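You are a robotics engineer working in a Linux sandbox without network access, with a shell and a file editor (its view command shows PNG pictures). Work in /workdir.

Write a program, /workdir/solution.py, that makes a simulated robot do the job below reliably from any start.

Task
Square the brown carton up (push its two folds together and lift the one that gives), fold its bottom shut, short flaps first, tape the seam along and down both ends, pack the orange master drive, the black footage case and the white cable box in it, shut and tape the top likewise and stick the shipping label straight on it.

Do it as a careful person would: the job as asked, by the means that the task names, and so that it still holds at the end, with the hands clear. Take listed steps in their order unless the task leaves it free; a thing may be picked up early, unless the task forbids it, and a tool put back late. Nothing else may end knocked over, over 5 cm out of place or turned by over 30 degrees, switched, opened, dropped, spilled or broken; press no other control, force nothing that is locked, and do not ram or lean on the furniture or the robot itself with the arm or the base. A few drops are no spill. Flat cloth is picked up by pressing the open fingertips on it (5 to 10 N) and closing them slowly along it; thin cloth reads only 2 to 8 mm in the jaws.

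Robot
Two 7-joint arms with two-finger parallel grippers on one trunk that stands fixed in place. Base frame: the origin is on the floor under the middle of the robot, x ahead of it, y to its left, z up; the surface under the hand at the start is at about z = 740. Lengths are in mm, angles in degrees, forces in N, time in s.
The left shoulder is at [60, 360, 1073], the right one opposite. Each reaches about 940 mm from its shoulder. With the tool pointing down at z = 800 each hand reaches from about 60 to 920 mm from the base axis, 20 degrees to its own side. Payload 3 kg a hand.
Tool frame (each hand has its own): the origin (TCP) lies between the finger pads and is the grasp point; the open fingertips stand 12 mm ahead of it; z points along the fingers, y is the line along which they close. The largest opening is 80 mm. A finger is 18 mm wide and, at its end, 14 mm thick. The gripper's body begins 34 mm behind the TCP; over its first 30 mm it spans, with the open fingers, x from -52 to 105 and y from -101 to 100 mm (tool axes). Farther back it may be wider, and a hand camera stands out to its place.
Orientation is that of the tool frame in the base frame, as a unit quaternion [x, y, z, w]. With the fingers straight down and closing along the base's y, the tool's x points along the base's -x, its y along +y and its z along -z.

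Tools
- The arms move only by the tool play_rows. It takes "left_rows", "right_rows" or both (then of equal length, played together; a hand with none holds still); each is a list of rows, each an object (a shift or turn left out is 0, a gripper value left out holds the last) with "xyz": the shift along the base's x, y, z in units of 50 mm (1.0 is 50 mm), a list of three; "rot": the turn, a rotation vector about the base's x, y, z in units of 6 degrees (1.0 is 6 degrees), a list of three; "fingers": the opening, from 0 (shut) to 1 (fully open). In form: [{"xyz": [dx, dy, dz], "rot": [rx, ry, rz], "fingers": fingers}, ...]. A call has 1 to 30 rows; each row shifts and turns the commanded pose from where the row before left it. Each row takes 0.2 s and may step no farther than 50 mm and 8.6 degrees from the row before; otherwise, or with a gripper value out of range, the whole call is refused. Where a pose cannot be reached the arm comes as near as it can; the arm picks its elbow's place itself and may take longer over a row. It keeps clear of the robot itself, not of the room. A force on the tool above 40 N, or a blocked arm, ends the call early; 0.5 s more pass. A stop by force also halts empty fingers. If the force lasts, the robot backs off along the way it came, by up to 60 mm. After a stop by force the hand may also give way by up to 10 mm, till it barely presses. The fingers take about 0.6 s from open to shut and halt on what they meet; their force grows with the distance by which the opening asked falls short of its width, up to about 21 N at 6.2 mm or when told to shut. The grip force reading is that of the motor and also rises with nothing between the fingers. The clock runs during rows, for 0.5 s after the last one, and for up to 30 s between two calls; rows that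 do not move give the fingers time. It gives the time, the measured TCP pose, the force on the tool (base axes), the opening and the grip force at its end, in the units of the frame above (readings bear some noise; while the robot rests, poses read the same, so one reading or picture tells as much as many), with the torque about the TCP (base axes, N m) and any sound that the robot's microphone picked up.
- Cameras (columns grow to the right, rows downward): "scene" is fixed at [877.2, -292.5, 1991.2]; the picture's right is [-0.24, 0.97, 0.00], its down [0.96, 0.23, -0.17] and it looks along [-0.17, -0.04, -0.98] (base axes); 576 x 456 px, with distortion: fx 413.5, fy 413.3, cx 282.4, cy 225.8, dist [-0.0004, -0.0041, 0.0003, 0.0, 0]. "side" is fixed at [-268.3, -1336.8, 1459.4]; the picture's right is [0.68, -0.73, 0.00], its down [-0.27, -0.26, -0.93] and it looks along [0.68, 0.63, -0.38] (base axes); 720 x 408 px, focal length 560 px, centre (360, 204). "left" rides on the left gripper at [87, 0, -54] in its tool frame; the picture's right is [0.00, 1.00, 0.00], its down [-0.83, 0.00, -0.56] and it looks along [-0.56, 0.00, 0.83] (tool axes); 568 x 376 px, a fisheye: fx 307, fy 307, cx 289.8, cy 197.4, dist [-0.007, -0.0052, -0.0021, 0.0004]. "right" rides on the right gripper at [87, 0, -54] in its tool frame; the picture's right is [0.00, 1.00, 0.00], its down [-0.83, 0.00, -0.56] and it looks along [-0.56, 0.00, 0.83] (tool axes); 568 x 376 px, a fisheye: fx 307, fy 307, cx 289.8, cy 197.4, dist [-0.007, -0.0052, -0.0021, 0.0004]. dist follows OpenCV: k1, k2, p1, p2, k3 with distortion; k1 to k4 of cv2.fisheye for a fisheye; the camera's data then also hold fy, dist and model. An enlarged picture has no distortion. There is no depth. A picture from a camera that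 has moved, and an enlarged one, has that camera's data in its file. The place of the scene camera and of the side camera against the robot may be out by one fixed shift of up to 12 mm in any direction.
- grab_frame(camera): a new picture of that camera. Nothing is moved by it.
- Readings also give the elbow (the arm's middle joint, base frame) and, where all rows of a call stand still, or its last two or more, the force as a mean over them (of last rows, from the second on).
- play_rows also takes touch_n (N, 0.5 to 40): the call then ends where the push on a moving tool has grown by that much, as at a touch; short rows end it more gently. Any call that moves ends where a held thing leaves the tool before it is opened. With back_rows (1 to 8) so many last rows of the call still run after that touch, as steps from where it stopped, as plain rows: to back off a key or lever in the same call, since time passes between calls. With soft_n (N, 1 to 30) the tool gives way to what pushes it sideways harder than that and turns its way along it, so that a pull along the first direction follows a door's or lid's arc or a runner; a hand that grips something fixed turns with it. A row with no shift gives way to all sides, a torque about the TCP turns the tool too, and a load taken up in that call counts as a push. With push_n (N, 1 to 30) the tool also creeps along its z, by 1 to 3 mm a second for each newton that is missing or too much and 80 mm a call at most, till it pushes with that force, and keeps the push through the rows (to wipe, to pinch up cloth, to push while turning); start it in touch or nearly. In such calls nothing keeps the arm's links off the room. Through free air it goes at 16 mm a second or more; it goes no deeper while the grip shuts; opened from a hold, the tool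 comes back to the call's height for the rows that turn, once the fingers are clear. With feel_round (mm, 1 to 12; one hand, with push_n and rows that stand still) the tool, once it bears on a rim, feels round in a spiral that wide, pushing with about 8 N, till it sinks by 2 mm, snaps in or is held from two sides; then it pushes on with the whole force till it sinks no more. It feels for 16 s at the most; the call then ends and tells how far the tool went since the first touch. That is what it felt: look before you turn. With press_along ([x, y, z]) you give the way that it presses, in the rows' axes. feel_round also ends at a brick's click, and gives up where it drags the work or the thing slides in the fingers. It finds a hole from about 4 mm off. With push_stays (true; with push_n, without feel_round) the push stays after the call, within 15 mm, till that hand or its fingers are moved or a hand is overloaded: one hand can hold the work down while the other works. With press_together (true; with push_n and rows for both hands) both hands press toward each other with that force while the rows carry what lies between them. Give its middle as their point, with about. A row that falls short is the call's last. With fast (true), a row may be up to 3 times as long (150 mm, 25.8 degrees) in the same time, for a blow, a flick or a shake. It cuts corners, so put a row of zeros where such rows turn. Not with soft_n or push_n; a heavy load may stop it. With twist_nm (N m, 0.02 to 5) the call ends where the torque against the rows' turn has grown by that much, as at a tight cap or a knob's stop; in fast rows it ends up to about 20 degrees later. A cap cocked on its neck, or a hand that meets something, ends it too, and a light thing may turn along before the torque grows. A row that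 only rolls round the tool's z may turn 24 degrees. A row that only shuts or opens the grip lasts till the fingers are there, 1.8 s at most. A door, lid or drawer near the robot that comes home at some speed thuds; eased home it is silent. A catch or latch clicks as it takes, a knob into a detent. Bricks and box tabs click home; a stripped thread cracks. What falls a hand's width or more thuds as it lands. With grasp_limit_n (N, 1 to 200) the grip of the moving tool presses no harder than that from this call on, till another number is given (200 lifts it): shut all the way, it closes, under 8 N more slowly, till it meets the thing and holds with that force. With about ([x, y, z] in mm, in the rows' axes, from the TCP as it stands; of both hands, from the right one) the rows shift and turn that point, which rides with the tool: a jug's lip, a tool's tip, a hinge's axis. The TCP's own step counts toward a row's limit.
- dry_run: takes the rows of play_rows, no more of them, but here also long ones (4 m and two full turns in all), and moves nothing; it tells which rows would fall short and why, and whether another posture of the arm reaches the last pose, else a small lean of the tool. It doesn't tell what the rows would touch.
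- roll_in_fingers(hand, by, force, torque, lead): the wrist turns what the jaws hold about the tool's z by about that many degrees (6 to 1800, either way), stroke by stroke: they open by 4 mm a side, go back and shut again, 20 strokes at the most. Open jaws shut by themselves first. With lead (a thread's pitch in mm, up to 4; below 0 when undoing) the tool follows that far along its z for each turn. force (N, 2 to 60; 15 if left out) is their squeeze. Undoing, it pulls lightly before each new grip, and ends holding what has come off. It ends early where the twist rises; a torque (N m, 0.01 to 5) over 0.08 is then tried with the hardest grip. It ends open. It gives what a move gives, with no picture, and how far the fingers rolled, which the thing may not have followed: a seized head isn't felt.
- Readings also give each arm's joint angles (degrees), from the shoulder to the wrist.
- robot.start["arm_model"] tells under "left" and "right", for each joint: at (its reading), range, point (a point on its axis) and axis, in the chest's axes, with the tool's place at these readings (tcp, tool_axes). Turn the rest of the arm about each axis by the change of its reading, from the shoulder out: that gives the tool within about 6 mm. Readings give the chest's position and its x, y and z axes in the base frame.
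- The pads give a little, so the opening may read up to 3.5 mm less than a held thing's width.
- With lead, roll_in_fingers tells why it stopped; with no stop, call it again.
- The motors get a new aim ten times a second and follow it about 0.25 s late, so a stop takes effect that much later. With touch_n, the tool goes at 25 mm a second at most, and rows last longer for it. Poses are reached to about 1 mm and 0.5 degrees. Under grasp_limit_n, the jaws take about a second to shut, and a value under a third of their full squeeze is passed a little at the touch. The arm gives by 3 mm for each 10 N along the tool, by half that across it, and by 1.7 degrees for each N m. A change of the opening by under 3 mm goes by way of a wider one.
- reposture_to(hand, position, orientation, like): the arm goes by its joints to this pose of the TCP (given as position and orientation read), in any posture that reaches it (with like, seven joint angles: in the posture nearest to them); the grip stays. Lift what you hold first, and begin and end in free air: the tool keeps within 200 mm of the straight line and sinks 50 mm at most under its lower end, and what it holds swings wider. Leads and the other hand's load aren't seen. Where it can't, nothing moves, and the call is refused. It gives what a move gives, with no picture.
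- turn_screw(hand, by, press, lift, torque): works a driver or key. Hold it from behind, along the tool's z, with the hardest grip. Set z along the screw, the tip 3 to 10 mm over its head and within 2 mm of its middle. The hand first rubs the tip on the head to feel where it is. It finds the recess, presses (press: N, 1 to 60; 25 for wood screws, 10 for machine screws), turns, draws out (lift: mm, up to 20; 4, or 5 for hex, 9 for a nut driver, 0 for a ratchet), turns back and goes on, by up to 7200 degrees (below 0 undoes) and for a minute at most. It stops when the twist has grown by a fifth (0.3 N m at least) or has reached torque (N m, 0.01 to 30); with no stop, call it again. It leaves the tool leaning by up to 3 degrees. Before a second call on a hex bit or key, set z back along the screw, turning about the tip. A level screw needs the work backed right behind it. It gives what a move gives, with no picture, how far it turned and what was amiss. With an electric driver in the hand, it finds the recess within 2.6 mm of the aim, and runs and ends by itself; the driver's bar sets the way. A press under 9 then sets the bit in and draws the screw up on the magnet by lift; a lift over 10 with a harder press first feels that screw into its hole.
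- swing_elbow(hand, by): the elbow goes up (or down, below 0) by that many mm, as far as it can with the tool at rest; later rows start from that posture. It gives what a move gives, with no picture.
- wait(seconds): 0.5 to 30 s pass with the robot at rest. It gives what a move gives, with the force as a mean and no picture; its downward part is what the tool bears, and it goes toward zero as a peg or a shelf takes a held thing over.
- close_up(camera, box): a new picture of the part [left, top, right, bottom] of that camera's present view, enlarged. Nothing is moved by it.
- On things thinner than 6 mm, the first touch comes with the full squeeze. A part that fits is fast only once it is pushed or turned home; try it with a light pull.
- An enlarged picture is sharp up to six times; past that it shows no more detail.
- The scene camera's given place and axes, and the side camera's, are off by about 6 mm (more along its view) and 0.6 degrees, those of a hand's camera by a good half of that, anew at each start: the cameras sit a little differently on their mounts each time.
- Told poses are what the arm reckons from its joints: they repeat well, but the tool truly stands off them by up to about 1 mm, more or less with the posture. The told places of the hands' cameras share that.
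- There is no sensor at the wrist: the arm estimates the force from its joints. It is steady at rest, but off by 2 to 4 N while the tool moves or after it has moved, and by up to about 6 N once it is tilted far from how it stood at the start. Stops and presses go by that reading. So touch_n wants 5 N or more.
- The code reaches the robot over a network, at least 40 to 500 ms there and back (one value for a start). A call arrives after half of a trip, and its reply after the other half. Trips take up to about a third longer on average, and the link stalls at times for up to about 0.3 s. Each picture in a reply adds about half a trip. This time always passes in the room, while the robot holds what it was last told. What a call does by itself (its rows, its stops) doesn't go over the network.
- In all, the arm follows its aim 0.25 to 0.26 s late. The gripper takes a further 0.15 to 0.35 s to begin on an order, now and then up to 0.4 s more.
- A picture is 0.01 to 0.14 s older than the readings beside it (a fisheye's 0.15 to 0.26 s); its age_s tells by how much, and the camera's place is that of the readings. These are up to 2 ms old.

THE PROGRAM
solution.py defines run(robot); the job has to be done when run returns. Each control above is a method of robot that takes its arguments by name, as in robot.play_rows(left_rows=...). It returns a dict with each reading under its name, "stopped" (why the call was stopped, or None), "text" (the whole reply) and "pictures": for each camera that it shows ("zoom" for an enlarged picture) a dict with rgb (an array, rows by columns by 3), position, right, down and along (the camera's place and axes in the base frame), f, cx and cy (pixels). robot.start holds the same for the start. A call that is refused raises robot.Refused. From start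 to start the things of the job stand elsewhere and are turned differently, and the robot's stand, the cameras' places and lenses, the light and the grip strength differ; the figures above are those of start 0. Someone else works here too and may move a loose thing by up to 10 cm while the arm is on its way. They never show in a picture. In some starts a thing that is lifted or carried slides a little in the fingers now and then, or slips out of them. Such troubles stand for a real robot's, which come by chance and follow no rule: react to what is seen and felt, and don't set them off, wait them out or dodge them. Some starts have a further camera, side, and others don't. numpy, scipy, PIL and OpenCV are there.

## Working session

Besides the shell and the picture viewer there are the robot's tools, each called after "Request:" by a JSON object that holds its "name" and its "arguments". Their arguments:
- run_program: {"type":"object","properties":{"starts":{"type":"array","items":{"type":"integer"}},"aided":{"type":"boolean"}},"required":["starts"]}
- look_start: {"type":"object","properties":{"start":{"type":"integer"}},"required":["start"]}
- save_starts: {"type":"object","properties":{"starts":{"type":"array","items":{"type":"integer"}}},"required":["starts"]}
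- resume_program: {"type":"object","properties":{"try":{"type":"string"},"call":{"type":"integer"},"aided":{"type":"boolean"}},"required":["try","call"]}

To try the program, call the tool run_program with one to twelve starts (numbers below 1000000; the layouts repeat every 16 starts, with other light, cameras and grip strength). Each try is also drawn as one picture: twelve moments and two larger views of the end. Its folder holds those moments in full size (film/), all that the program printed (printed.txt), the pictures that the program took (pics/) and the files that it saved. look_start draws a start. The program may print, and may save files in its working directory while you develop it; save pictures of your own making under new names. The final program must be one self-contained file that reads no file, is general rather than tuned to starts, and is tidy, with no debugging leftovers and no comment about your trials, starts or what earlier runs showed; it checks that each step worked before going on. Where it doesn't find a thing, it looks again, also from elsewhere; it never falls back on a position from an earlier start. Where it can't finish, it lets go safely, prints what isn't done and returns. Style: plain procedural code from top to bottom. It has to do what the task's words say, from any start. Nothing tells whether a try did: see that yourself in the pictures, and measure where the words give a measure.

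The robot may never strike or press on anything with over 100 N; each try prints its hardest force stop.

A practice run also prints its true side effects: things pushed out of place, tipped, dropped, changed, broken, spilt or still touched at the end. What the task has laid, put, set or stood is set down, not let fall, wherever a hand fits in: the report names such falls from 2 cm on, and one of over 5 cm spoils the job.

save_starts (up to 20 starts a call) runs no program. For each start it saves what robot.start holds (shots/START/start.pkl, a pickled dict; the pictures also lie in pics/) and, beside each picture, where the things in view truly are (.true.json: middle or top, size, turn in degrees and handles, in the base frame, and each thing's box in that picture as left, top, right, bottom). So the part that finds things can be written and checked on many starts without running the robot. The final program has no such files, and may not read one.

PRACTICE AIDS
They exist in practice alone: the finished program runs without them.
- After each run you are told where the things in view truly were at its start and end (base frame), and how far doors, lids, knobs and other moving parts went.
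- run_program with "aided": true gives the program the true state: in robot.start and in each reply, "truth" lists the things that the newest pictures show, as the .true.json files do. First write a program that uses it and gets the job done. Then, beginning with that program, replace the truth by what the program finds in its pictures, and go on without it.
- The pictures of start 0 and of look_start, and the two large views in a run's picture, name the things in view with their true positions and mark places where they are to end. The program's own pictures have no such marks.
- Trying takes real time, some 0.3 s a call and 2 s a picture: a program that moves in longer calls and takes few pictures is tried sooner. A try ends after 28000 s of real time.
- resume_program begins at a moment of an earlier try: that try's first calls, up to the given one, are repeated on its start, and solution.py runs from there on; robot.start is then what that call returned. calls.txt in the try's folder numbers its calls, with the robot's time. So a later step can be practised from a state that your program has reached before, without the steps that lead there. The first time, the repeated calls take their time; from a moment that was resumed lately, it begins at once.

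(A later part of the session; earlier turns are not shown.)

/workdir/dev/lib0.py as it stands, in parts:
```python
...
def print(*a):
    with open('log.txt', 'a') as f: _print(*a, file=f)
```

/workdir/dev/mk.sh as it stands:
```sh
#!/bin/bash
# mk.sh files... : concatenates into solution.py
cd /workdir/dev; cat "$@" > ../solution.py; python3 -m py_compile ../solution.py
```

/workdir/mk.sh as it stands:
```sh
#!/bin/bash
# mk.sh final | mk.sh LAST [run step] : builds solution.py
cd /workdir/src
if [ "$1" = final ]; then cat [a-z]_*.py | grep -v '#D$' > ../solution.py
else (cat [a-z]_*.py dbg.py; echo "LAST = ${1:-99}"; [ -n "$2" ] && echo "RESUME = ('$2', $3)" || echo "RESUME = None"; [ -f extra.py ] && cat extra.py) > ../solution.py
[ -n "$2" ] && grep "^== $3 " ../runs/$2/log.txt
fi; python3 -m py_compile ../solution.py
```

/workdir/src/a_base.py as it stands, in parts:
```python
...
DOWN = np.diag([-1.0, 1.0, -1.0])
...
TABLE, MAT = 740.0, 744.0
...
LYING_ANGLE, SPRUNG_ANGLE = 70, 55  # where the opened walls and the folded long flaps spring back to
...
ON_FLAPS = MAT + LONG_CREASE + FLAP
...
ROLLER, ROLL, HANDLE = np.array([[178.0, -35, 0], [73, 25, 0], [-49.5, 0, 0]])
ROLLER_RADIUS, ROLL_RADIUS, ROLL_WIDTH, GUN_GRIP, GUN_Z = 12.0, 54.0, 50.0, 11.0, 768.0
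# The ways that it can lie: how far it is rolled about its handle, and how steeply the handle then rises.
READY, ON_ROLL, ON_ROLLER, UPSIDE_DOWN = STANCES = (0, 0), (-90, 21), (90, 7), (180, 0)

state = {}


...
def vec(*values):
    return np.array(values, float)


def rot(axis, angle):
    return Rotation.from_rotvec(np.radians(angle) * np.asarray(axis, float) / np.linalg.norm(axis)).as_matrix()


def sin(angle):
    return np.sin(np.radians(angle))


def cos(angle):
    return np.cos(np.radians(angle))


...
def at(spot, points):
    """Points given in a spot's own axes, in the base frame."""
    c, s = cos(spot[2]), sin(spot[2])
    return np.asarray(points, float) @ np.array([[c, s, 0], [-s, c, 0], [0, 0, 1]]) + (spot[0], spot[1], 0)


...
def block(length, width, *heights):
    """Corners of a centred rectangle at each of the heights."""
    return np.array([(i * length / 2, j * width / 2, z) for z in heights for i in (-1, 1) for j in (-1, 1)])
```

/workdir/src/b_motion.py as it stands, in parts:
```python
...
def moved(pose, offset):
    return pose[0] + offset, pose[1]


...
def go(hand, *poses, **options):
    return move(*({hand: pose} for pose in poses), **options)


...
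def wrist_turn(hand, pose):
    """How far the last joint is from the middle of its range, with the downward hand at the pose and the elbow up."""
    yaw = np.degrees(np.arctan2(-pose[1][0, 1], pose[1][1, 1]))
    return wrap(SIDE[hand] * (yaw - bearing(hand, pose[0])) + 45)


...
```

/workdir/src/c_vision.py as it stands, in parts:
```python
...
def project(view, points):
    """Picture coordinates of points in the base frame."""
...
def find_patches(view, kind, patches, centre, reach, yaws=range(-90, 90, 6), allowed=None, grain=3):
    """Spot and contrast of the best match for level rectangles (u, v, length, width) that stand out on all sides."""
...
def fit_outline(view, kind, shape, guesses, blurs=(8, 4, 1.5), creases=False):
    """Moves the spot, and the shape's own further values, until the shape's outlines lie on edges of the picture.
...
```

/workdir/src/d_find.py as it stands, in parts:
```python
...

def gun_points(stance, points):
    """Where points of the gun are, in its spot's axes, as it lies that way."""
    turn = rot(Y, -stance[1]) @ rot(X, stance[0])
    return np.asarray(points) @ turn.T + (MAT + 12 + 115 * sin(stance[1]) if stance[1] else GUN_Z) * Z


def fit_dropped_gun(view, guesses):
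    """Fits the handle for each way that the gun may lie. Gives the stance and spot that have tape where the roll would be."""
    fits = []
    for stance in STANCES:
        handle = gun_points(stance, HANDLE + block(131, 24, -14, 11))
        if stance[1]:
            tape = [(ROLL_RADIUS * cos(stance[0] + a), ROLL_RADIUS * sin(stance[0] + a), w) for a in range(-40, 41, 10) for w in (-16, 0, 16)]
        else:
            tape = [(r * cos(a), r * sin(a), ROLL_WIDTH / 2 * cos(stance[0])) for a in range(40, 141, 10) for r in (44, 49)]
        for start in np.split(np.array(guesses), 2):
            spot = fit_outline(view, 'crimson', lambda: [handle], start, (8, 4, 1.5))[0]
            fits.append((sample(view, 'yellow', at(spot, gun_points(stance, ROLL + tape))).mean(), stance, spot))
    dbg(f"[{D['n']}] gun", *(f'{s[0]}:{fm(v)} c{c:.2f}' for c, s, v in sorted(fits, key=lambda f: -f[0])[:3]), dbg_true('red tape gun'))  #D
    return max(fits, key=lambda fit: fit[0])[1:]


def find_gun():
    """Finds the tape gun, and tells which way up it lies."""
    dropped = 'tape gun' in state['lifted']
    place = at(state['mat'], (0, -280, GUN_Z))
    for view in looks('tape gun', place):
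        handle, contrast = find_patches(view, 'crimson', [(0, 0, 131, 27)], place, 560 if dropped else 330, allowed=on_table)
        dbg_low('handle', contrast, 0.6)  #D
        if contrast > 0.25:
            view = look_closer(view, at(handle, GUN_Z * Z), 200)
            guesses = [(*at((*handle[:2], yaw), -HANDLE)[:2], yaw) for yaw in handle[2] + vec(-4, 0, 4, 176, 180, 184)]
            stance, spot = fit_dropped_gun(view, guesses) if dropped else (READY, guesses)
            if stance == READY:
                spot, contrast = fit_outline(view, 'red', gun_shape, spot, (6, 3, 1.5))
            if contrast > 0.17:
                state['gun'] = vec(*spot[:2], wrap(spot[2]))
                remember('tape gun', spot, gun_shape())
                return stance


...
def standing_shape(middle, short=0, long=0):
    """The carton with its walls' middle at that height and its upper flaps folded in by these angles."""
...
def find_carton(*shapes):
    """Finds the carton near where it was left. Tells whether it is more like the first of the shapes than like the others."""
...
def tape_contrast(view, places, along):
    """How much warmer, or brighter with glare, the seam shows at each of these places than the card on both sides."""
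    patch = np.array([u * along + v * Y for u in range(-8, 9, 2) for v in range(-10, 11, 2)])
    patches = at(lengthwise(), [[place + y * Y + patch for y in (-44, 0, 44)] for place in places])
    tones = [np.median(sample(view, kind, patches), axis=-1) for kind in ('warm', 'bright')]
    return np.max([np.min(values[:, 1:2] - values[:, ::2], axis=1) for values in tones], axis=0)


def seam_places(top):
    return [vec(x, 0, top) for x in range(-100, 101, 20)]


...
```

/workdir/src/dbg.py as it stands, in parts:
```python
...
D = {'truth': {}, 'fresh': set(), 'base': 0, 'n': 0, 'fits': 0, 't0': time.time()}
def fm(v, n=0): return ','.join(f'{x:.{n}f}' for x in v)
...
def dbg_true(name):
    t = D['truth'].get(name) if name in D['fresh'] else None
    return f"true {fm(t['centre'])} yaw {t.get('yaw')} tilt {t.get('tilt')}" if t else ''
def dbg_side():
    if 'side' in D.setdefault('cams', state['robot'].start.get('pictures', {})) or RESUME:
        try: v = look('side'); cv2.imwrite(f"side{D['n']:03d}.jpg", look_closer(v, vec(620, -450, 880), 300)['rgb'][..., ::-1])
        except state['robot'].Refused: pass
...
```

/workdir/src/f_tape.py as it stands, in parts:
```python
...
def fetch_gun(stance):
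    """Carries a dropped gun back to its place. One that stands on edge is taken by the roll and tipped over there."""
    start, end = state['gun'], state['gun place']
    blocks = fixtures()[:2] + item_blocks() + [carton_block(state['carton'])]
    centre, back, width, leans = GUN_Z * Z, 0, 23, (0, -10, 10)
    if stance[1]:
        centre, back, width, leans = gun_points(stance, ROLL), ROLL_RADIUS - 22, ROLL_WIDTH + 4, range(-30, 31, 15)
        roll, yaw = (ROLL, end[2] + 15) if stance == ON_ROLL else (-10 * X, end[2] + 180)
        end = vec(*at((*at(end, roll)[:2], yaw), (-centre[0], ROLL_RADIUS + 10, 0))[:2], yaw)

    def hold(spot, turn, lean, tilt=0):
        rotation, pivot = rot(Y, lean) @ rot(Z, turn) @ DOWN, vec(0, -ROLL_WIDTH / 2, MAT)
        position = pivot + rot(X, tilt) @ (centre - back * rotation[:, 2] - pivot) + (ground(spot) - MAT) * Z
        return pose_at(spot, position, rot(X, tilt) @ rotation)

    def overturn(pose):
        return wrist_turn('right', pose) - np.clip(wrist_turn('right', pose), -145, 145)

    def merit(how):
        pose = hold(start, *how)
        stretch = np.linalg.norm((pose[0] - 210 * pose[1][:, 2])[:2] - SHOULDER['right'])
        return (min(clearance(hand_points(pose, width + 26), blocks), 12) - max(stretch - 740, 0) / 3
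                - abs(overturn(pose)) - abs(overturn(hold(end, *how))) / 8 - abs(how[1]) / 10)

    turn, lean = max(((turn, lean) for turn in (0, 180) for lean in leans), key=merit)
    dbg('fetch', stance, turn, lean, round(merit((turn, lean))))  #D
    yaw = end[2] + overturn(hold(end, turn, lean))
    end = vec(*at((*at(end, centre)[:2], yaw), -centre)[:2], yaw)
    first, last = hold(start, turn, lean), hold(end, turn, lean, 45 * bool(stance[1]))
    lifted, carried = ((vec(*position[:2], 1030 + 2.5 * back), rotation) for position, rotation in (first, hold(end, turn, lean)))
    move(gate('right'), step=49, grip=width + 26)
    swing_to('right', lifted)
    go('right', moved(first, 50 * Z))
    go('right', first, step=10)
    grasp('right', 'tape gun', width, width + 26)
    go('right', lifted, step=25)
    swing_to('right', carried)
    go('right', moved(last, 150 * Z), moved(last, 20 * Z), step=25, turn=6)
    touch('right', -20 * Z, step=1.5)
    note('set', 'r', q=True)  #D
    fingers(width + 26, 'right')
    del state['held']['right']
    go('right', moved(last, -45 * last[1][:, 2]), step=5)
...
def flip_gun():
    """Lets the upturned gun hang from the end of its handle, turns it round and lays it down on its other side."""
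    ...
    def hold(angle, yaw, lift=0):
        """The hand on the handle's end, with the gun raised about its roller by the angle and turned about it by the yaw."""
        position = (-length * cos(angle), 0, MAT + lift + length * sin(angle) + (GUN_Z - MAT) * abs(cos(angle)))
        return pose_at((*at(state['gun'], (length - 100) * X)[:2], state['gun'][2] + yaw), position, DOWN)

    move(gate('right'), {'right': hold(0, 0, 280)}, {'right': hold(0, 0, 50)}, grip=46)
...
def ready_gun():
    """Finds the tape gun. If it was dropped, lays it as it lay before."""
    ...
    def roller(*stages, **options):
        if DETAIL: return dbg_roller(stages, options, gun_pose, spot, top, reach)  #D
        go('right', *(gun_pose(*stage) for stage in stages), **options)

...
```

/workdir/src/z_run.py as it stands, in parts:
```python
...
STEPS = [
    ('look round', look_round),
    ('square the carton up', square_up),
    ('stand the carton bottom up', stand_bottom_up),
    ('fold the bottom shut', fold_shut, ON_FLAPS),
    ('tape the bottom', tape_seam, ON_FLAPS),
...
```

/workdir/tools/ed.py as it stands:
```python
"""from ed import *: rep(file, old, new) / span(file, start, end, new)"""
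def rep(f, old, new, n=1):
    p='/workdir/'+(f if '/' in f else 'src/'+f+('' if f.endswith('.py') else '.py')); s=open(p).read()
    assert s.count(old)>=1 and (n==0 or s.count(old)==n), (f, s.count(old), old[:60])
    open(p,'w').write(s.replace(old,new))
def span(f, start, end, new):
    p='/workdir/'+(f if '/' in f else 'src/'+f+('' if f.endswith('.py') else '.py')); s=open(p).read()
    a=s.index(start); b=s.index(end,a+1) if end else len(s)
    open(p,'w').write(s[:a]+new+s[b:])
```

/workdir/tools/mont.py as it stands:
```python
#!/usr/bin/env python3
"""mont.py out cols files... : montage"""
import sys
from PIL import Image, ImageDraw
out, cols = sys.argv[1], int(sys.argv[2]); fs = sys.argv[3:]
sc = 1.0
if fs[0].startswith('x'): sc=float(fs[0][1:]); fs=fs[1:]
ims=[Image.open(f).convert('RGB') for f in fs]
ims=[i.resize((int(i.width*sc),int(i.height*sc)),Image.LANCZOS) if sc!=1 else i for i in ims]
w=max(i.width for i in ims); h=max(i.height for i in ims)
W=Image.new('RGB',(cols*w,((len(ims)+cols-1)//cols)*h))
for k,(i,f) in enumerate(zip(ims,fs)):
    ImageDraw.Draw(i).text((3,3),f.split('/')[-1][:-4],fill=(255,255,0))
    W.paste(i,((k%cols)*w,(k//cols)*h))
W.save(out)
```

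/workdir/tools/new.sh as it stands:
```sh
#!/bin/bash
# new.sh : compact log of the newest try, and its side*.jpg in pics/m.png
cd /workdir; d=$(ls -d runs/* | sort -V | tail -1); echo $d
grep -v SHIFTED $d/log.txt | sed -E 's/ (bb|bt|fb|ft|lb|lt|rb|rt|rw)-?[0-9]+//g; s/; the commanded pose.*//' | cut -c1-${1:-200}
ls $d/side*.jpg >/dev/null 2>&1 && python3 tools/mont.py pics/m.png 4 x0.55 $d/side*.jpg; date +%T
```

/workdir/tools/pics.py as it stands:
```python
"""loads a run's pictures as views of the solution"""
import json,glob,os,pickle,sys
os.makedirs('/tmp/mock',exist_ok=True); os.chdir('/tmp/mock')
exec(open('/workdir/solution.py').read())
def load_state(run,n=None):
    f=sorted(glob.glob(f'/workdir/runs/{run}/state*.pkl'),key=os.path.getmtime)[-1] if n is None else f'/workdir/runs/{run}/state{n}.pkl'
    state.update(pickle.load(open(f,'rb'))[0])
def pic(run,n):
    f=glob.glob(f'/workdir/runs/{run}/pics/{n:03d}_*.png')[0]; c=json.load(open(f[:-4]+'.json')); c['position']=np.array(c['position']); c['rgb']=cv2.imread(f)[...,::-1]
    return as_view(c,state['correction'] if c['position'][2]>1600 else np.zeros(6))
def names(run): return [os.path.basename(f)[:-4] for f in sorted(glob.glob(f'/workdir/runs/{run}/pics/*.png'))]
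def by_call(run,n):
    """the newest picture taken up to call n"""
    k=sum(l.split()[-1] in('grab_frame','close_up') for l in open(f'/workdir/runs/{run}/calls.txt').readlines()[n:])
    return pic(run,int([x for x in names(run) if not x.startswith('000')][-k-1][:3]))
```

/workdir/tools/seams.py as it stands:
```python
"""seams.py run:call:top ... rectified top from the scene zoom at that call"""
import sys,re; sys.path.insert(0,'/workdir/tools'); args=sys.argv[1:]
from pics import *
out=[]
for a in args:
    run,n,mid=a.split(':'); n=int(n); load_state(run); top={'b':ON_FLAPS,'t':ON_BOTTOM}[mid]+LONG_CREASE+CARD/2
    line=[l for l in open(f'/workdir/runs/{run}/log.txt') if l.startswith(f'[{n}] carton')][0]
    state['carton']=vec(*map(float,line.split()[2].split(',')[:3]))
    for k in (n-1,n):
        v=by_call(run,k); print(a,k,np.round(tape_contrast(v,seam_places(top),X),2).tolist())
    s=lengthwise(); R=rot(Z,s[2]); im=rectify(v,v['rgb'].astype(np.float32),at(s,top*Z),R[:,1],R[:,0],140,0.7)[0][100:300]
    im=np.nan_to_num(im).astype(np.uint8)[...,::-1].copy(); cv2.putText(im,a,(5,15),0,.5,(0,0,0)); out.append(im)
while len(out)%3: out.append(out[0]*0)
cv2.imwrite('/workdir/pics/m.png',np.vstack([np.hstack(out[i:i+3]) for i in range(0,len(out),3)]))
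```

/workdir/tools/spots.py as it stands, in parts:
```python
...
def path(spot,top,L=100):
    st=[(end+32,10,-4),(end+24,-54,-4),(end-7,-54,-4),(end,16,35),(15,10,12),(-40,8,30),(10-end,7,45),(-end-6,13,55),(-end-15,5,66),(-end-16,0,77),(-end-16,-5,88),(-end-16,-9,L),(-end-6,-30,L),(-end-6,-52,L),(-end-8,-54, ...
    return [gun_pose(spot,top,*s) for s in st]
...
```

```bash
cd /workdir && python3 tools/seams.py 047_start29:196:b 047_start29:362:b 047_start29:660:t 047_start42:175:b 047_start42:405:t 047_start42:571:t 047_start50:163:b 047_start33:195:b 047_start31:158:b
```

```text
047_start29:196:b 195 [0.009999999776482582, -0.019999999552965164, -0.009999999776482582, -0.009999999776482582, 0.05999999865889549, 0.07999999821186066, 0.10999999940395355, 0.17000000178813934, 0.23999999463558197, 0.28999999165534973, 0.3499999940395355]
047_start29:196:b 196 [0.009999999776482582, -0.0, 0.0, 0.0, 0.10999999940395355, 0.09000000357627869, 0.10999999940395355, 0.17000000178813934, 0.23000000417232513, 0.28999999165534973, 0.3499999940395355]
047_start29:362:b 361 [0.3199999928474426, 0.2800000011920929, 0.23999999463558197, 0.20000000298023224, 0.14000000059604645, 0.07999999821186066, 0.12999999523162842, 0.1899999976158142, 0.25, 0.30000001192092896, 0.3700000047683716]
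047_start29:362:b 362 [0.33000001311302185, 0.2800000011920929, 0.23999999463558197, 0.20999999344348907, 0.15000000596046448, 0.07999999821186066, 0.14000000059604645, 0.1899999976158142, 0.25, 0.3100000023841858, 0.3700000047683716]
047_start29:660:t 659 [0.4000000059604645, 0.44999998807907104, 0.46000000834465027, 0.4699999988079071, 0.44999998807907104, 0.46000000834465027, 0.4399999976158142, 0.4099999964237213, 0.3799999952316284, 0.3400000035762787, 0.3100000023841858]
047_start29:660:t 660 [0.4000000059604645, 0.4399999976158142, 0.4699999988079071, 0.4699999988079071, 0.46000000834465027, 0.46000000834465027, 0.44999998807907104, 0.4300000071525574, 0.3799999952316284, 0.3499999940395355, 0.30000001192092896]
047_start42:175:b 174 [0.09000000357627869, 0.1599999964237213, 0.23999999463558197, 0.30000001192092896, 0.3700000047683716, 0.41999998688697815, 0.47999998927116394, 0.5199999809265137, 0.5600000023841858, 0.6000000238418579, 0.6399999856948853]
047_start42:175:b 175 [0.09000000357627869, 0.1599999964237213, 0.23000000417232513, 0.30000001192092896, 0.3700000047683716, 0.4300000071525574, 0.4699999988079071, 0.5199999809265137, 0.5600000023841858, 0.5899999737739563, 0.6299999952316284]
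047_start42:405:t 404 [-0.009999999776482582, 0.1899999976158142, 0.1599999964237213, 0.10000000149011612, 0.15000000596046448, 0.23000000417232513, 0.28999999165534973, 0.36000001430511475, 0.4099999964237213, 0.47999998927116394, 0.5199999809265137]
047_start42:405:t 405 [-0.009999999776482582, 0.20000000298023224, 0.1599999964237213, 0.10000000149011612, 0.14000000059604645, 0.2199999988079071, 0.28999999165534973, 0.36000001430511475, 0.4099999964237213, 0.4699999988079071, 0.5199999809265137]
047_start42:571:t 570 [0.0, 0.20000000298023224, 0.17000000178813934, 0.10000000149011612, 0.15000000596046448, 0.23000000417232513, 0.30000001192092896, 0.36000001430511475, 0.41999998688697815, 0.4699999988079071, 0.5099999904632568]
047_start42:571:t 571 [0.009999999776482582, 0.20999999344348907, 0.17000000178813934, 0.10000000149011612, 0.14000000059604645, 0.2199999988079071, 0.28999999165534973, 0.36000001430511475, 0.4099999964237213, 0.4699999988079071, 0.5199999809265137]
047_start50:163:b 162 [0.11999999731779099, 0.1599999964237213, 0.23000000417232513, 0.3100000023841858, 0.3700000047683716, 0.4099999964237213, 0.44999998807907104, 0.47999998927116394, 0.5, 0.5299999713897705, 0.5400000214576721]
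047_start50:163:b 163 [0.11999999731779099, 0.1599999964237213, 0.23000000417232513, 0.3100000023841858, 0.3700000047683716, 0.4099999964237213, 0.4399999976158142, 0.47999998927116394, 0.5099999904632568, 0.5299999713897705, 0.5400000214576721]
047_start33:195:b 194 [0.1599999964237213, 0.1599999964237213, 0.1599999964237213, 0.18000000715255737, 0.20999999344348907, 0.2199999988079071, 0.27000001072883606, 0.2800000011920929, 0.3400000035762787, 0.36000001430511475, 0.41999998688697815]
047_start33:195:b 195 [0.15000000596046448, 0.1599999964237213, 0.17000000178813934, 0.1899999976158142, 0.20000000298023224, 0.23000000417232513, 0.25, 0.28999999165534973, 0.33000001311302185, 0.3700000047683716, 0.41999998688697815]
047_start31:158:b 157 [0.009999999776482582, -0.0, -0.009999999776482582, -0.0, 0.3400000035762787, 0.5299999713897705, 0.5600000023841858, 0.5799999833106995, 0.6000000238418579, 0.6100000143051147, 0.6499999761581421]
047_start31:158:b 158 [0.019999999552965164, -0.0, 0.009999999776482582, 0.009999999776482582, 0.46000000834465027, 0.5199999809265137, 0.550000011920929, 0.5699999928474426, 0.6000000238418579, 0.6100000143051147, 0.6399999856948853]
```

View /workdir/pics/m.png

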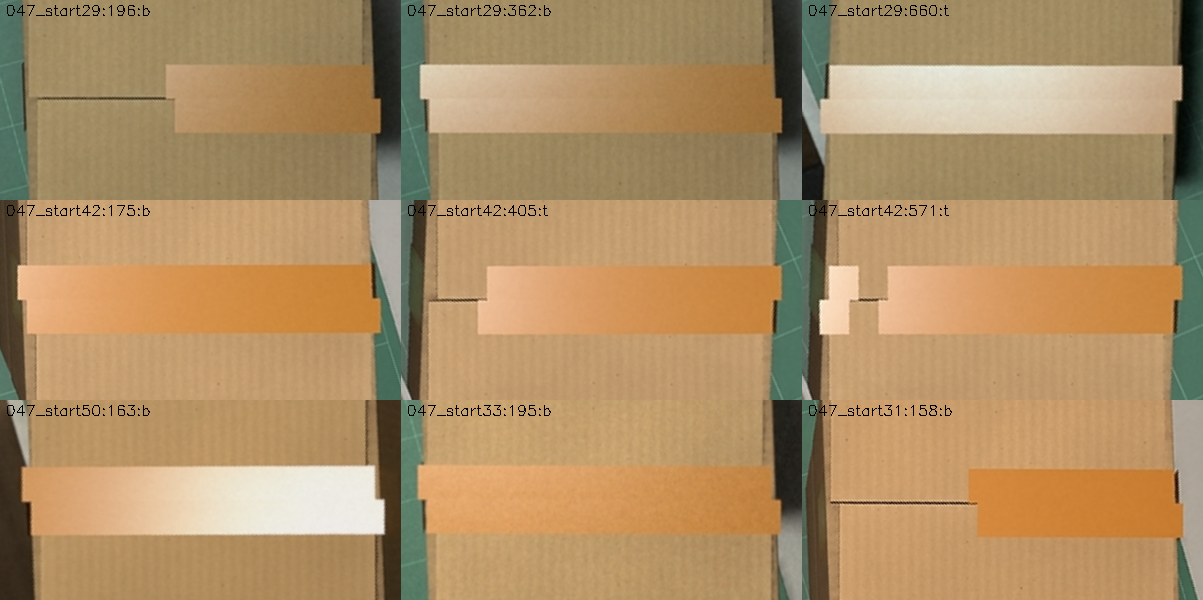

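```bash
cd /workdir && PYTHONPATH=tools:$PYTHONPATH python3 - <<'E'
from ed import *
rep('d_find', "for u in range(-8, 9, 2) for v in range(-10, 11, 2)])", "for u in range(-4, 5, 2) for v in range(-6, 7, 2)])")
rep('d_find', "for y in (-44, 0, 44)]", "for y in (-46, 0, 46)]")
rep('d_find', "[vec(x, 0, top) for x in range(-100, 101, 20)]", "[vec(x, 11, top) for x in range(-110, 111, 5)]")
rep('f_tape', '''    def overturn(pose):
        return wrist_turn('right', pose) - np.clip(wrist_turn('right', pose), -145, 145)
''', '''    def overturn(pose, most=120):
        return wrist_turn('right', pose) - np.clip(wrist_turn('right', pose), -most, most)
''')
rep('f_tape', "abs(overturn(pose))", "abs(overturn(pose, 150))")
rep('f_tape', "ROLL_RADIUS - 22,", "ROLL_RADIUS - 18,")
rep('tools/seams.py', "print(a,k,np.round(tape_contrast(v,seam_places(top),X),2).tolist())", "print(a,k,'%.2f'%tape_contrast(v,seam_places(top),X).min(),end='; ')")
E
cat > src/extra.py <<'E'
def tape_test(middle):
    find_carton(standing_shape(middle, 90, SPRUNG_ANGLE))
    if 'once' not in D:
        D['once'] = 1; ready_gun(); state['lifted'].add('tape gun'); flip_gun(); dbg_side()
    ready_gun(); dbg_side()
STEPS[4] = ('test', tape_test, ON_FLAPS)
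E
./mk.sh 4 041_start31 4; python3 tools/seams.py 047_start29:196:b 047_start29:362:b 047_start29:660:t 047_start42:175:b 047_start42:405:t 047_start42:571:t 047_start50:163:b 047_start33:195:b
```

```text
== 4 tape the bottom [call 112] t=243.9 real=249
047_start29:196:b 195 -0.02; 047_start29:196:b 196 -0.01; 047_start29:362:b 361 0.08; 047_start29:362:b 362 0.08; 047_start29:660:t 659 0.27; 047_start29:660:t 660 0.26; 047_start42:175:b 174 0.08; 047_start42:175:b 175 0.09; 047_start42:405:t 404 -0.00; 047_start42:405:t 405 -0.00; 047_start42:571:t 570 -0.00; 047_start42:571:t 571 0.00; 047_start50:163:b 162 0.09; 047_start50:163:b 163 0.10; 047_start33:195:b 194 0.17; 047_start33:195:b 195 0.18; 
```

Request:
{"name": "resume_program", "arguments": {"try": "041_start31", "call": 112, "aided": true}}

```text
start 31: the program ran to its end; ended at 434 s after 95 calls; force stops 3, the hardest at 54 N; side effects: none; picture: runs/050_start31/film.png
truly, at the start (base frame, mm): brown carton middle [580.0, -135.0, 746.0], turned -90.0 degrees; orange master drive middle [473.0, 257.0, 755.0], turned 100.0 degrees; brown carton inside top [535.0, -135.0, 832.0], turned -90.0 degrees; black footage case middle [466.0, 38.0, 756.0], turned -88.0 degrees; white cable box middle [635.0, 266.0, 760.0], turned -126.0 degrees; shipping label middle [685.0, 90.0, 819.0], turned -90.0 degrees; brown carton back wall middle [580.0, -305.0, 756.0], turned to 178.0 degrees (shut 90.0, open 0.0); green packing mat middle [595.0, -220.0, 742.0], turned -90.0 degrees; brown carton back bottom flap middle [486.0, -305.0, 756.0], turned to 0.0 degrees (shut 90.0, open 0.0); brown carton right wall middle [580.0, -340.0, 749.0], turned to 2.0 degrees (shut 90.0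, open 0.0); brown carton back top flap middle [674.0, -305.0, 756.0], turned to 0.0 degrees (shut 90.0, open 0.0); brown carton right bottom flap middle [490.0, -340.0, 749.0], turned to -0.0 degrees (shut 90.0, open 0.0); brown carton left wall middle [580.0, -100.0, 753.0], turned to 2.0 degrees (shut 90.0, open 0.0); brown carton front bottom flap middle [486.0, -135.0, 746.0], turned to 0.0 degrees (shut 90.0, open 0.0); brown carton left bottom flap middle [490.0, -100.0, 753.0], turned to 0.0 degrees (shut 90.0, open 0.0); brown carton front top flap middle [674.0, -135.0, 746.0], turned to 0.0 degrees (shut 90.0, open 0.0)
truly, at the end (base frame, mm): brown carton middle [591.0, -312.0, 880.0], turned 10.0 degrees; orange master drive middle [473.0, 257.0, 755.0], turned 100.0 degrees; brown carton inside top [575.0, -227.0, 925.0], turned 10.0 degrees; black footage case middle [466.0, 38.0, 756.0], turned -88.0 degrees; white cable box middle [635.0, 267.0, 760.0], turned -126.0 degrees; shipping label middle [685.0, 90.0, 819.0], turned -90.0 degrees
truly, parts that move: brown carton back wall turns from 90 (shut) to 0 (open) degrees: 178 at the start, 92.3 to 178 on the way, 92.3 at the end; brown carton back bottom flap turns from 90 (shut) to 0 (open) degrees: 0 at the start, 0 to 47.4 on the way, 47.2 at the end; brown carton right wall turns from 90 (shut) to 0 (open) degrees: 2 at the start, 2 to 87.7 on the way, 87.7 at the end; brown carton back top flap turns from 90 (shut) to 0 (open) degrees: 0 at the start, 0 to 1.4 on the way, 1.4 at the end; brown carton right bottom flap turns from 90 (shut) to 0 (open) degrees: -0 at the start, -0 to 91.4 on the way, 91.3 at the end; brown carton left wall turns from 90 (shut) to 0 (open) degrees: 2 at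 the start, 2 to 87.7 on the way, 87.7 at the end; brown carton front bottom flap turns from 90 (shut) to 0 (open) degrees: 0 at the start, 0 to 47.7 on the way, 47.5 at the end; brown carton left bottom flap turns from 90 (shut) to 0 (open) degrees: 0 at the start, 0 to 90.9 on the way, 90.9 at the end
Could not test: stopped in row 2 (right hand): the force on the tool passed its limit at 54 N (the readings are from after the stop); the commanded pose is now the measured one
Could not test: stopped in row 6 (right hand): the force on the tool passed its limit at 40 N (the readings are from after the stop); the commanded pose is now the measured one
Could not test: stopped in row 6 (right hand): the force on the tool passed its limit at 40 N (the readings are from after the stop); the commanded pose is now the measured one
```

```bash
cd /workdir && tools/new.sh 170
```

```text
runs/050_start31
== 4 test [call 112] t=243.9 real=0
[113] carton 590.2,-273.5,14.1,1.8 c0.28 yaw 14.0 
[117] end |r 473,-613,769 F0,1,0 o22 q-44,26,10,138,-15,17,-32 
[119] hangs |r 758,-557,1063 F0,1,-4 o22 q-30,35,20,71,-12,76,-21 
[123] stands |r 757,-557,1042 F-0,0,-1 o22 q-45,42,43,73,-28,76,-173 
   [127] STOP stopped in row 2 (right hand): the force on the tool passed its limit at 54 N (the readings are from after the stop); th
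RETRY [127] Unfinished('stopped in row 2 (right hand): the force on the tool passed its limit at 54 N (the readings are from after the stop)
[127] then |l 150,740,1121 F1,-0,-0 q-75,-30,-1,141,-1,69,-1 |r 514,-526,927 F-0,-3,9 o47 q-73,2,52,141,1,36,-192 
   [133] extra {'right hand out of reach, approached as far as the arm can': 'row 10 (row 10: joint 2, 7 at its end (1 is at the shoulder); short by 4.0 mm and 8.0 degree
[137] carton 579.1,-228.5,10.5,1.9 c0.24 yaw 10.0 
   [137] LOW handle 0.44
[138] gun 0:617,-532,85 c0.35 -90:607,-558,91 c0.24 90:616,-554,88 c0.22 
   LOOK AGAIN tape gun
   [140] LOW handle 0.39
[141] gun 90:595,-423,96 c0.40 -90:585,-428,101 c0.34 0:595,-422,94 c0.26 true 583,-464,831 yaw 78.0 tilt 90
fetch (90, 7) 0 -30 2
   [148] STOP stopped in row 6 (right hand): the force on the tool passed its limit at 40 N (the readings are from after the stop); th
RETRY [148] Unfinished('stopped in row 6 (right hand): the force on the tool passed its limit at 40 N (the readings are from after the stop)
[148] then |l 151,739,1120 F-0,0,0 q-76,-30,-1,141,-0,69,-1 |r 588,-371,834 F1,1,2 q-9,24,1,124,39,46,-134 
[158] carton 579.1,-227.8,9.9,1.7 c0.28 yaw 10.0 
   [158] LOW handle 0.37
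[159] gun 180:544,-544,102 c0.79 90:549,-562,102 c0.47 -90:540,-549,106 c0.33 
fetch (180, 0) 0 0 12
   [162] STOP stopped in row 6 (right hand): the force on the tool passed its limit at 40 N (the readings are from after the stop); th
RETRY [162] Unfinished('stopped in row 6 (right hand): the force on the tool passed its limit at 40 N (the readings are from after the stop)
[162] then |l 150,740,1120 F0,0,0 q-76,-30,-1,141,-1,69,-1 |r 544,-544,861 F-2,2,4 o52 q-21,15,0,134,1,31,-124 
[172] carton 579.2,-227.8,10.0,1.7 c0.28 yaw 10.0 
   [172] LOW handle 0.32
[173] gun -90:585,-616,88 c0.34 90:597,-632,84 c0.25 0:596,-635,82 c0.23 
fetch (-90, 21) 0 0 12
[178] grasp |r 588,-539,837 F-0,1,0 o57 
[182] set |r 642,-562,828 F1,3,-4 o57 q-27,53,-1,74,25,91,-62 
[189] gun 0:636,-648,49 c0.58 -90:625,-631,62 c0.37 90:635,-648,54 c0.26 
fetch (0, 0) 0 0 12
[194] grasp |r 637,-645,768 F-2,1,2 o22 
[198] set |r 571,-594,769 F0,0,-4 o22 q-24,33,-0,123,0,24,-36 
[205] gun 0:574,-598,11 c0.59 -90:564,-580,24 c0.34 90:575,-597,15 c0.33 
== 5 turn the carton over [call 207] t=431.8 real=175
23:28:49
```

View /workdir/pics/m.png

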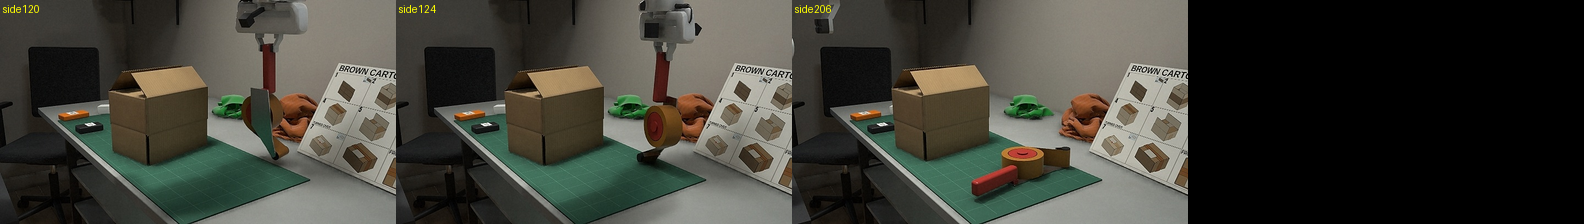

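```bash
cd /workdir && python3 - <<'E'
import sys; sys.path.insert(0,'/workdir/tools')
from pics import *
load_state('050_start31')
ims=[]
L=[l.split() for l in open('/workdir/runs/050_start31/calls.txt')]; print(L[0],L[-1])
for n in (138,141,159,173):
    v=by_call('050_start31',n); ims.append(cv2.resize(v['rgb'][...,::-1],(420,340)))
cv2.imwrite('/workdir/pics/m.png',np.hstack(ims))
E
```

```text
['1', '3.8', 's', 'play_rows'] ['207', '433.8', 's', 'close_up']
```

View /workdir/pics/m.png

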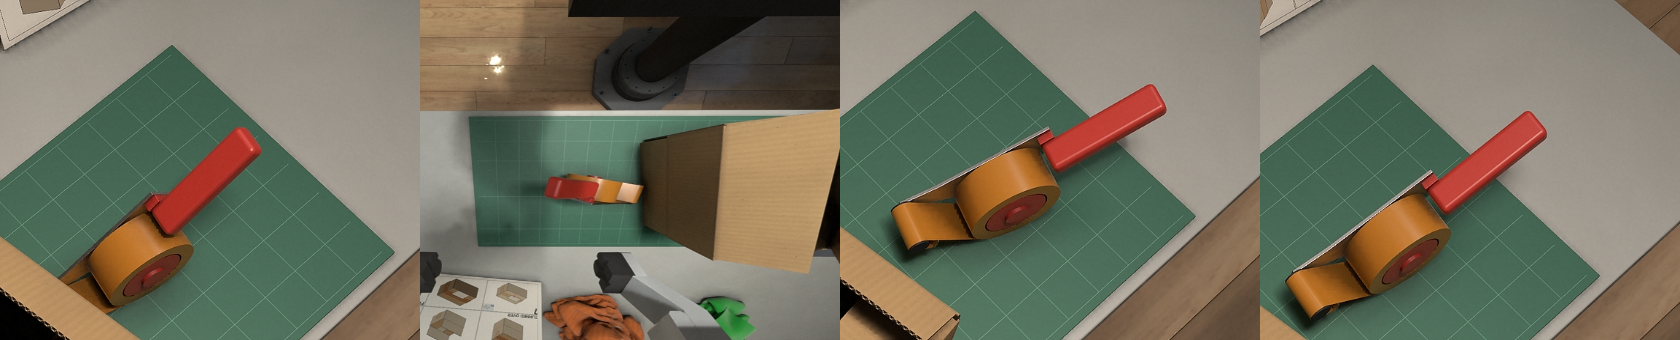

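```bash
cd /workdir && PYTHONPATH=tools:$PYTHONPATH python3 - <<'E'
from ed import *
span('d_find', 'def fit_dropped_gun', 'def find_gun', '''def fit_dropped_gun(view, handle):
    """Fits the gun's outline for each way that it may lie with its handle seen at that spot. Gives the best stance and spot."""
    def drum(centre, radius):
        return [centre + (radius * cos(angle), radius * sin(angle), z) for angle in range(0, 360, 30) for z in (-24, 24)]

    fits, sight = [], at(handle, GUN_Z * Z) - view['position']
    for stance in STANCES:
        parts = [gun_points(stance, part) for part in (HANDLE + block(131, 24, -14, 11), drum(ROLL, ROLL_RADIUS + 1),
                                                       drum(ROLLER, ROLLER_RADIUS) + drum(ROLL + (38, 37, 0), 1))]
        middle = gun_points(stance, HANDLE)
        place = view['position'] + sight * (middle[2] - view['position'][2]) / sight[2]
        for turn in (0, 180):
            guesses = [(*at((*place[:2], yaw), -middle)[:2], yaw) for yaw in handle[2] + turn + np.arange(-20, 21, 4)]
            fits.append((*fit_outline(view, 'red', lambda: parts, guesses, (8, 3))[::-1], stance))
    dbg(f"[{D['n']}] gun", *(f'{s[0]}:{fm(v)} c{c:.2f}' for c, v, s in sorted(fits, key=lambda f: -f[0])[:3]), dbg_true('red tape gun'))  #D
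    return max(fits, key=lambda fit: fit[0])[1:]


''')
rep('d_find', "stance, spot = fit_dropped_gun(view, guesses) if dropped else (READY, guesses)", "spot, stance = fit_dropped_gun(view, handle) if dropped else (guesses, READY)")
E
./mk.sh 99; cat > tools/guns.py <<'E'
"""guns.py runs... : refits every logged dropped gun"""
import sys,re; sys.path.insert(0,'/workdir/tools'); args=sys.argv[1:]
from pics import *
def dbg(*a): print(*a)
ims=[]
def dbg_fit(*a): pass
for run in args:
    load_state(run); log=open(f'/workdir/runs/{run}/log.txt').read()
    off=len(open(f'/workdir/runs/{run}/calls.txt').readlines())-max(map(int,re.findall(r'\[(?:call )?(\d+)\]',log))) if run.startswith('049') else 0
    for n,old in re.findall(r'\[(\d+)\] gun (\S+)',log):
        n=int(n)+off; v=by_call(run,n); D['n']=f'{run} {n} was {old}'
        c=v['position']+v['axes']@((v['rgb'].shape[1]/2-v['cx'])/v['f'],(v['rgb'].shape[0]/2-v['cy'])/v['f'],1)*1; d=c-v['position']; c=v['position']+d*(GUN_Z-v['position'][2])/d[2]
        h,_=find_patches(v,'crimson',[(0,0,131,27)],c,150)
        spot,st=fit_dropped_gun(v,h); im=np.ascontiguousarray(v['rgb'][...,::-1])
        for p in (HANDLE+block(131,24,-14,11),[ROLL+(54*cos(a),54*sin(a),z) for a in range(0,360,20) for z in(-24,24)],[ROLLER+(12*cos(a),12*sin(a),z) for a in range(0,360,30) for z in(-24,24)]):
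            cv2.polylines(im,[cv2.convexHull(project(v,at(spot,gun_points(st,p))).astype(np.int32))],True,(255,255,0),2)
        cv2.putText(im,f'{n} {st[0]}',(5,40),0,1.4,(255,0,255),3); ims.append(cv2.resize(im,(220,180)))
while len(ims)%7: ims.append(ims[0]*0)
cv2.imwrite('/workdir/pics/m.png',np.vstack([np.hstack(ims[i:i+7]) for i in range(0,len(ims),7)]))
E
python3 tools/guns.py 046_start31 047_start25 047_start27 047_start31 049_start31 050_start31
```

```text
Traceback (most recent call last):
  File "/workdir/tools/guns.py", line 14, in <module>
    spot,st=fit_dropped_gun(v,h); im=np.ascontiguousarray(v['rgb'][...,::-1])
            ~~~~~~~~~~~~~~~^^^^^
  File "<string>", line 552, in fit_dropped_gun
  File "<string>", line 413, in fit_outline
  File "<string>", line 1650, in dbg_fit
ValueError: Unknown format code 'd' for object of type 'str'
```

View /workdir/pics/m.png

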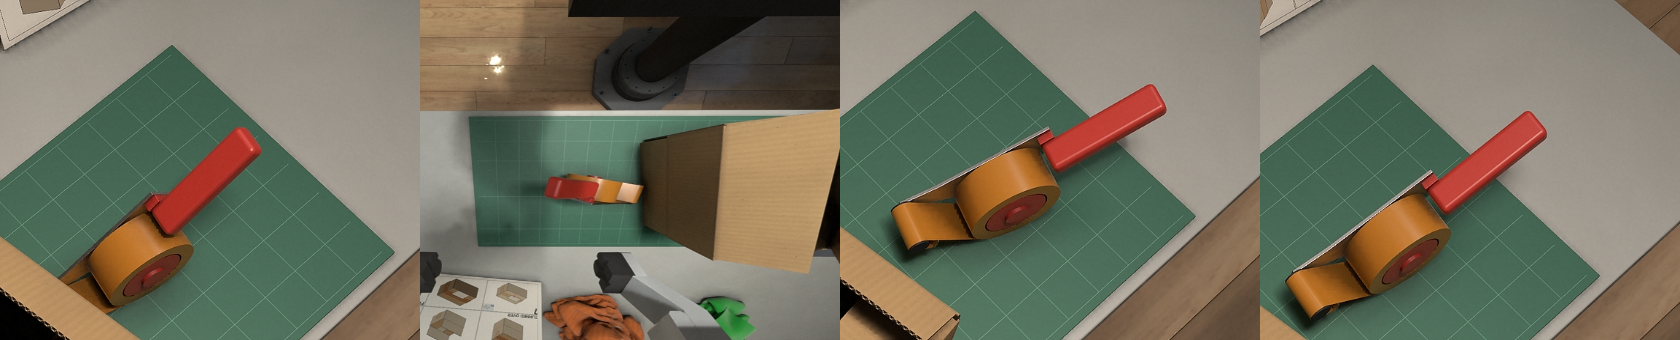

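```bash
cd /workdir && sed -i "s/^from pics import \*/exec(open('\/workdir\/tools\/pics.py').read())/" tools/guns.py && time python3 tools/guns.py 046_start31 047_start25 047_start27 047_start31 049_start31 050_start31
```

```text
[046_start31 134 was 0:602,-546,-1] gun 0:604,-545,-0 c0.33 -90:595,-527,12 c0.25 180:625,-538,5 c0.19 
[046_start31 149 was 0:570,-599,11] gun 0:572,-598,12 c0.33 -90:562,-580,25 c0.26 180:585,-590,15 c0.18 
[046_start31 169 was -90:788,-588,181] gun -90:789,-587,181 c0.31 180:781,-614,201 c0.15 180:896,-569,22 c0.15 
[046_start31 185 was 0:558,-595,9] gun 0:560,-593,10 c0.34 -90:551,-576,22 c0.27 180:575,-585,13 c0.19 
[047_start25 444 was 0:512,-728,18] gun 0:515,-727,18 c0.34 -90:489,-712,35 c0.21 90:503,-724,27 c0.19 
[047_start25 459 was 0:519,-702,13] gun 0:522,-701,13 c0.33 -90:526,-676,30 c0.22 90:509,-698,22 c0.20 
[047_start27 138 was 0:515,-687,13] gun 0:516,-686,14 c0.30 -90:510,-687,12 c0.23 90:517,-688,13 c0.23 
[047_start31 159 was -90:690,-469,203] gun -90:687,-469,201 c0.37 180:696,-484,217 c0.27 90:693,-492,218 c0.19 
[047_start31 183 was -90:693,-472,204] gun -90:690,-473,203 c0.37 180:700,-487,219 c0.28 90:696,-496,220 c0.19 
[047_start31 207 was -90:694,-475,205] gun -90:691,-476,204 c0.37 180:701,-490,220 c0.28 90:698,-499,222 c0.19 
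[049_start31 158 was -90:793,-450,199] gun -90:791,-450,198 c0.32 180:813,-456,214 c0.20 90:792,-473,213 c0.18 
[049_start31 174 was 0:520,-555,-20] gun 0:520,-556,-21 c0.33 -90:517,-541,-13 c0.21 180:527,-528,-4 c0.18 
[049_start31 190 was 0:571,-600,11] gun 0:572,-599,12 c0.33 -90:563,-581,25 c0.26 180:584,-591,14 c0.18 
[050_start31 138 was 0:617,-532,85] gun -90:603,-536,96 c0.22 180:602,-547,102 c0.20 90:605,-527,101 c0.18 
[050_start31 141 was 90:595,-423,96] gun 90:594,-441,98 c0.12 -90:599,-428,90 c0.10 0:602,-423,89 c0.09 
[050_start31 159 was 180:544,-544,102] gun -90:555,-629,85 c0.23 180:556,-568,94 c0.10 0:560,-679,-94 c0.10 
[050_start31 173 was -90:585,-616,88] gun -90:582,-630,92 c0.22 90:585,-573,91 c0.12 90:578,-633,-77 c0.10 
[050_start31 189 was 0:636,-648,49] gun 0:638,-644,50 c0.33 -90:626,-623,67 c0.23 90:631,-648,57 c0.19 
[050_start31 205 was 0:574,-598,11] gun 0:576,-597,12 c0.33 -90:566,-579,25 c0.26 180:591,-588,15 c0.18 
real	0m19.231s
user	0m18.694s
sys	0m0.385s
```

View /workdir/pics/m.png

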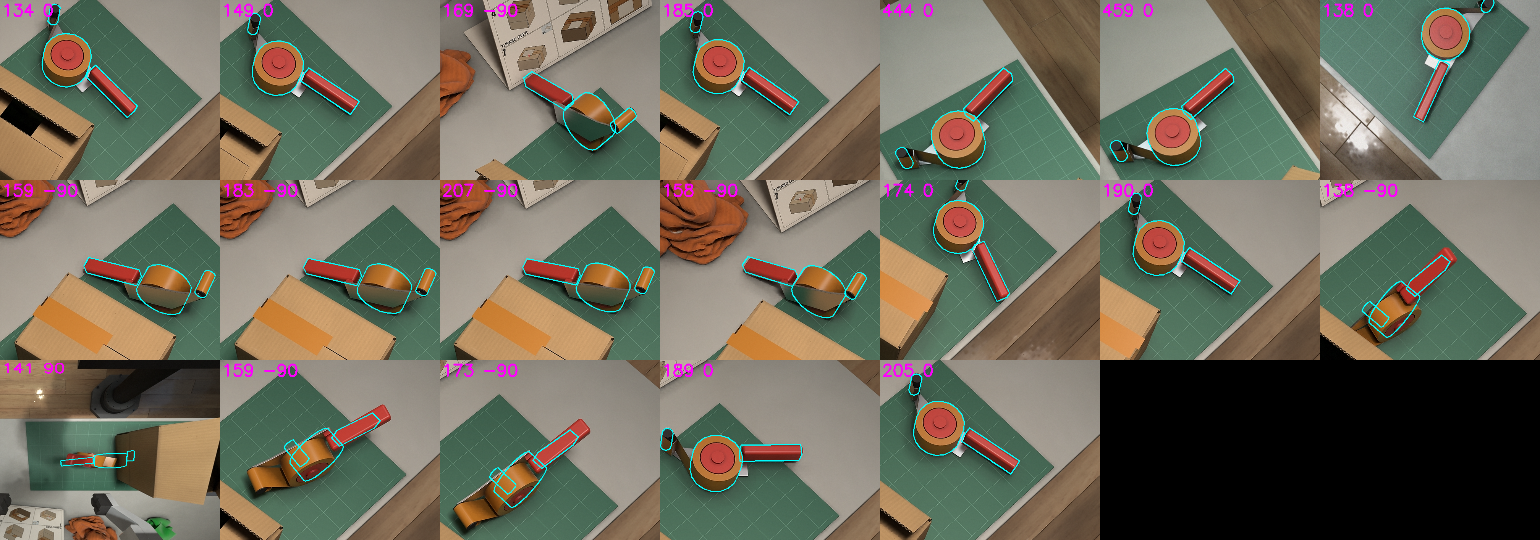

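```bash
cd /workdir && PYTHONPATH=tools:$PYTHONPATH python3 - <<'E'
from ed import *
span('a_base', "# The ways that it can lie", "\nstate = {}", '''# The ways that it can lie: how far it is rolled about its handle, and how steeply it then rises toward the roller.
READY, ON_ROLL, ON_NOSE, ON_BACK, UPSIDE_DOWN = STANCES = (0, 0), (-90, 21), (-90, -50), (90, 7), (180, 0)
''')
span('d_find', 'def gun_points', '        middle = gun_points', '''def gun_parts():
    """The handle, the roll, and the roller with the tape that runs to it."""
    def drum(centre, radius):
        return [centre + (radius * cos(angle), radius * sin(angle), z) for angle in range(0, 360, 20) for z in (-24, 24)]

    return HANDLE + block(131, 24, -14, 11), drum(ROLL, ROLL_RADIUS), drum(ROLLER, ROLLER_RADIUS) + drum(ROLL + (38, 37, 0), 1)


def gun_points(stance, points):
    """Where points of the gun are, in its spot's axes, as it lies that way."""
    turn = rot(Y, -stance[1]) @ rot(X, stance[0])
    return np.asarray(points) @ turn.T + (MAT - np.min(np.vstack(gun_parts()) @ turn[2])) * Z


def fit_dropped_gun(view, handle):
    """Fits the gun's outline for each way that it may lie with its handle seen at that spot. Gives the best stance and spot."""
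    fits, sight = [], at(handle, GUN_Z * Z) - view['position']
    for stance in STANCES:
        parts = [gun_points(stance, part) for part in gun_parts()]
''')
rep('d_find', "np.arange(-20, 21, 4)]", "np.arange(-32, 33, 4)]")
span('f_tape', "        centre, back, width, leans = gun_points(stance, ROLL)", "        end = vec(*at((*at(end, roll)", '''        centre, back, width = gun_points(stance, ROLL), ROLL_RADIUS - 18, ROLL_WIDTH + 5
        leans = (25, 40) if stance == ON_NOSE else range(-30, 31, 15)
        roll, yaw = (-10 * X, end[2] + 180) if stance == ON_BACK else (ROLL, end[2] + 0.75 * stance[1])
''')
rep('f_tape', '''    go('right', moved(first, 50 * Z))
    go('right', first, step=10)
''', '''    go('right', moved(first, 110 * Z))
    go('right', first, step=5, touch_n=12, may_stop=True)
''')
rep('f_tape', "state['gun'][2] + yaw), position, DOWN)", "state['gun'][2] + yaw), position,\n                       rot(Y, max(40 - abs(angle - 130), 0)) @ DOWN)")
E
./mk.sh 4 041_start31 4; python3 tools/guns.py 047_start31 049_start31 050_start31
```

```text
== 4 tape the bottom [call 112] t=243.9 real=249
[047_start31 159 was -90:690,-469,203] gun -90:688,-469,201 c0.36 180:697,-483,217 c0.27 90:680,-472,199 c0.23 
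[047_start31 183 was -90:693,-472,204] gun -90:691,-473,203 c0.36 180:700,-486,219 c0.28 90:684,-476,201 c0.23 
[047_start31 207 was -90:694,-475,205] gun -90:692,-476,204 c0.36 180:701,-490,220 c0.28 90:685,-479,202 c0.23 
[049_start31 158 was -90:793,-450,199] gun -90:792,-450,198 c0.32 180:813,-457,214 c0.20 90:792,-473,213 c0.18 
[049_start31 174 was 0:520,-555,-20] gun 0:520,-556,-20 c0.33 -90:517,-541,-12 c0.22 90:521,-556,-18 c0.18 
[049_start31 190 was 0:571,-600,11] gun 0:572,-599,12 c0.33 -90:563,-581,25 c0.26 180:562,-572,29 c0.20 
[050_start31 138 was 0:617,-532,85] gun -90:582,-479,74 c0.30 -90:603,-537,96 c0.22 -90:588,-430,-76 c0.22 
[050_start31 141 was 90:595,-423,96] gun -90:576,-475,78 c0.29 -90:579,-520,-85 c0.15 90:594,-441,98 c0.12 
[050_start31 159 was 180:544,-544,102] gun -90:558,-606,87 c0.22 -90:562,-510,-85 c0.21 90:567,-574,88 c0.13 
[050_start31 173 was -90:585,-616,88] gun -90:573,-533,-82 c0.21 -90:582,-605,94 c0.20 180:584,-615,96 c0.13 
[050_start31 189 was 0:636,-648,49] gun 0:638,-644,50 c0.33 -90:626,-623,67 c0.23 90:631,-648,58 c0.19 
[050_start31 205 was 0:574,-598,11] gun 0:576,-597,12 c0.33 -90:566,-579,25 c0.26 180:566,-570,29 c0.20 
```

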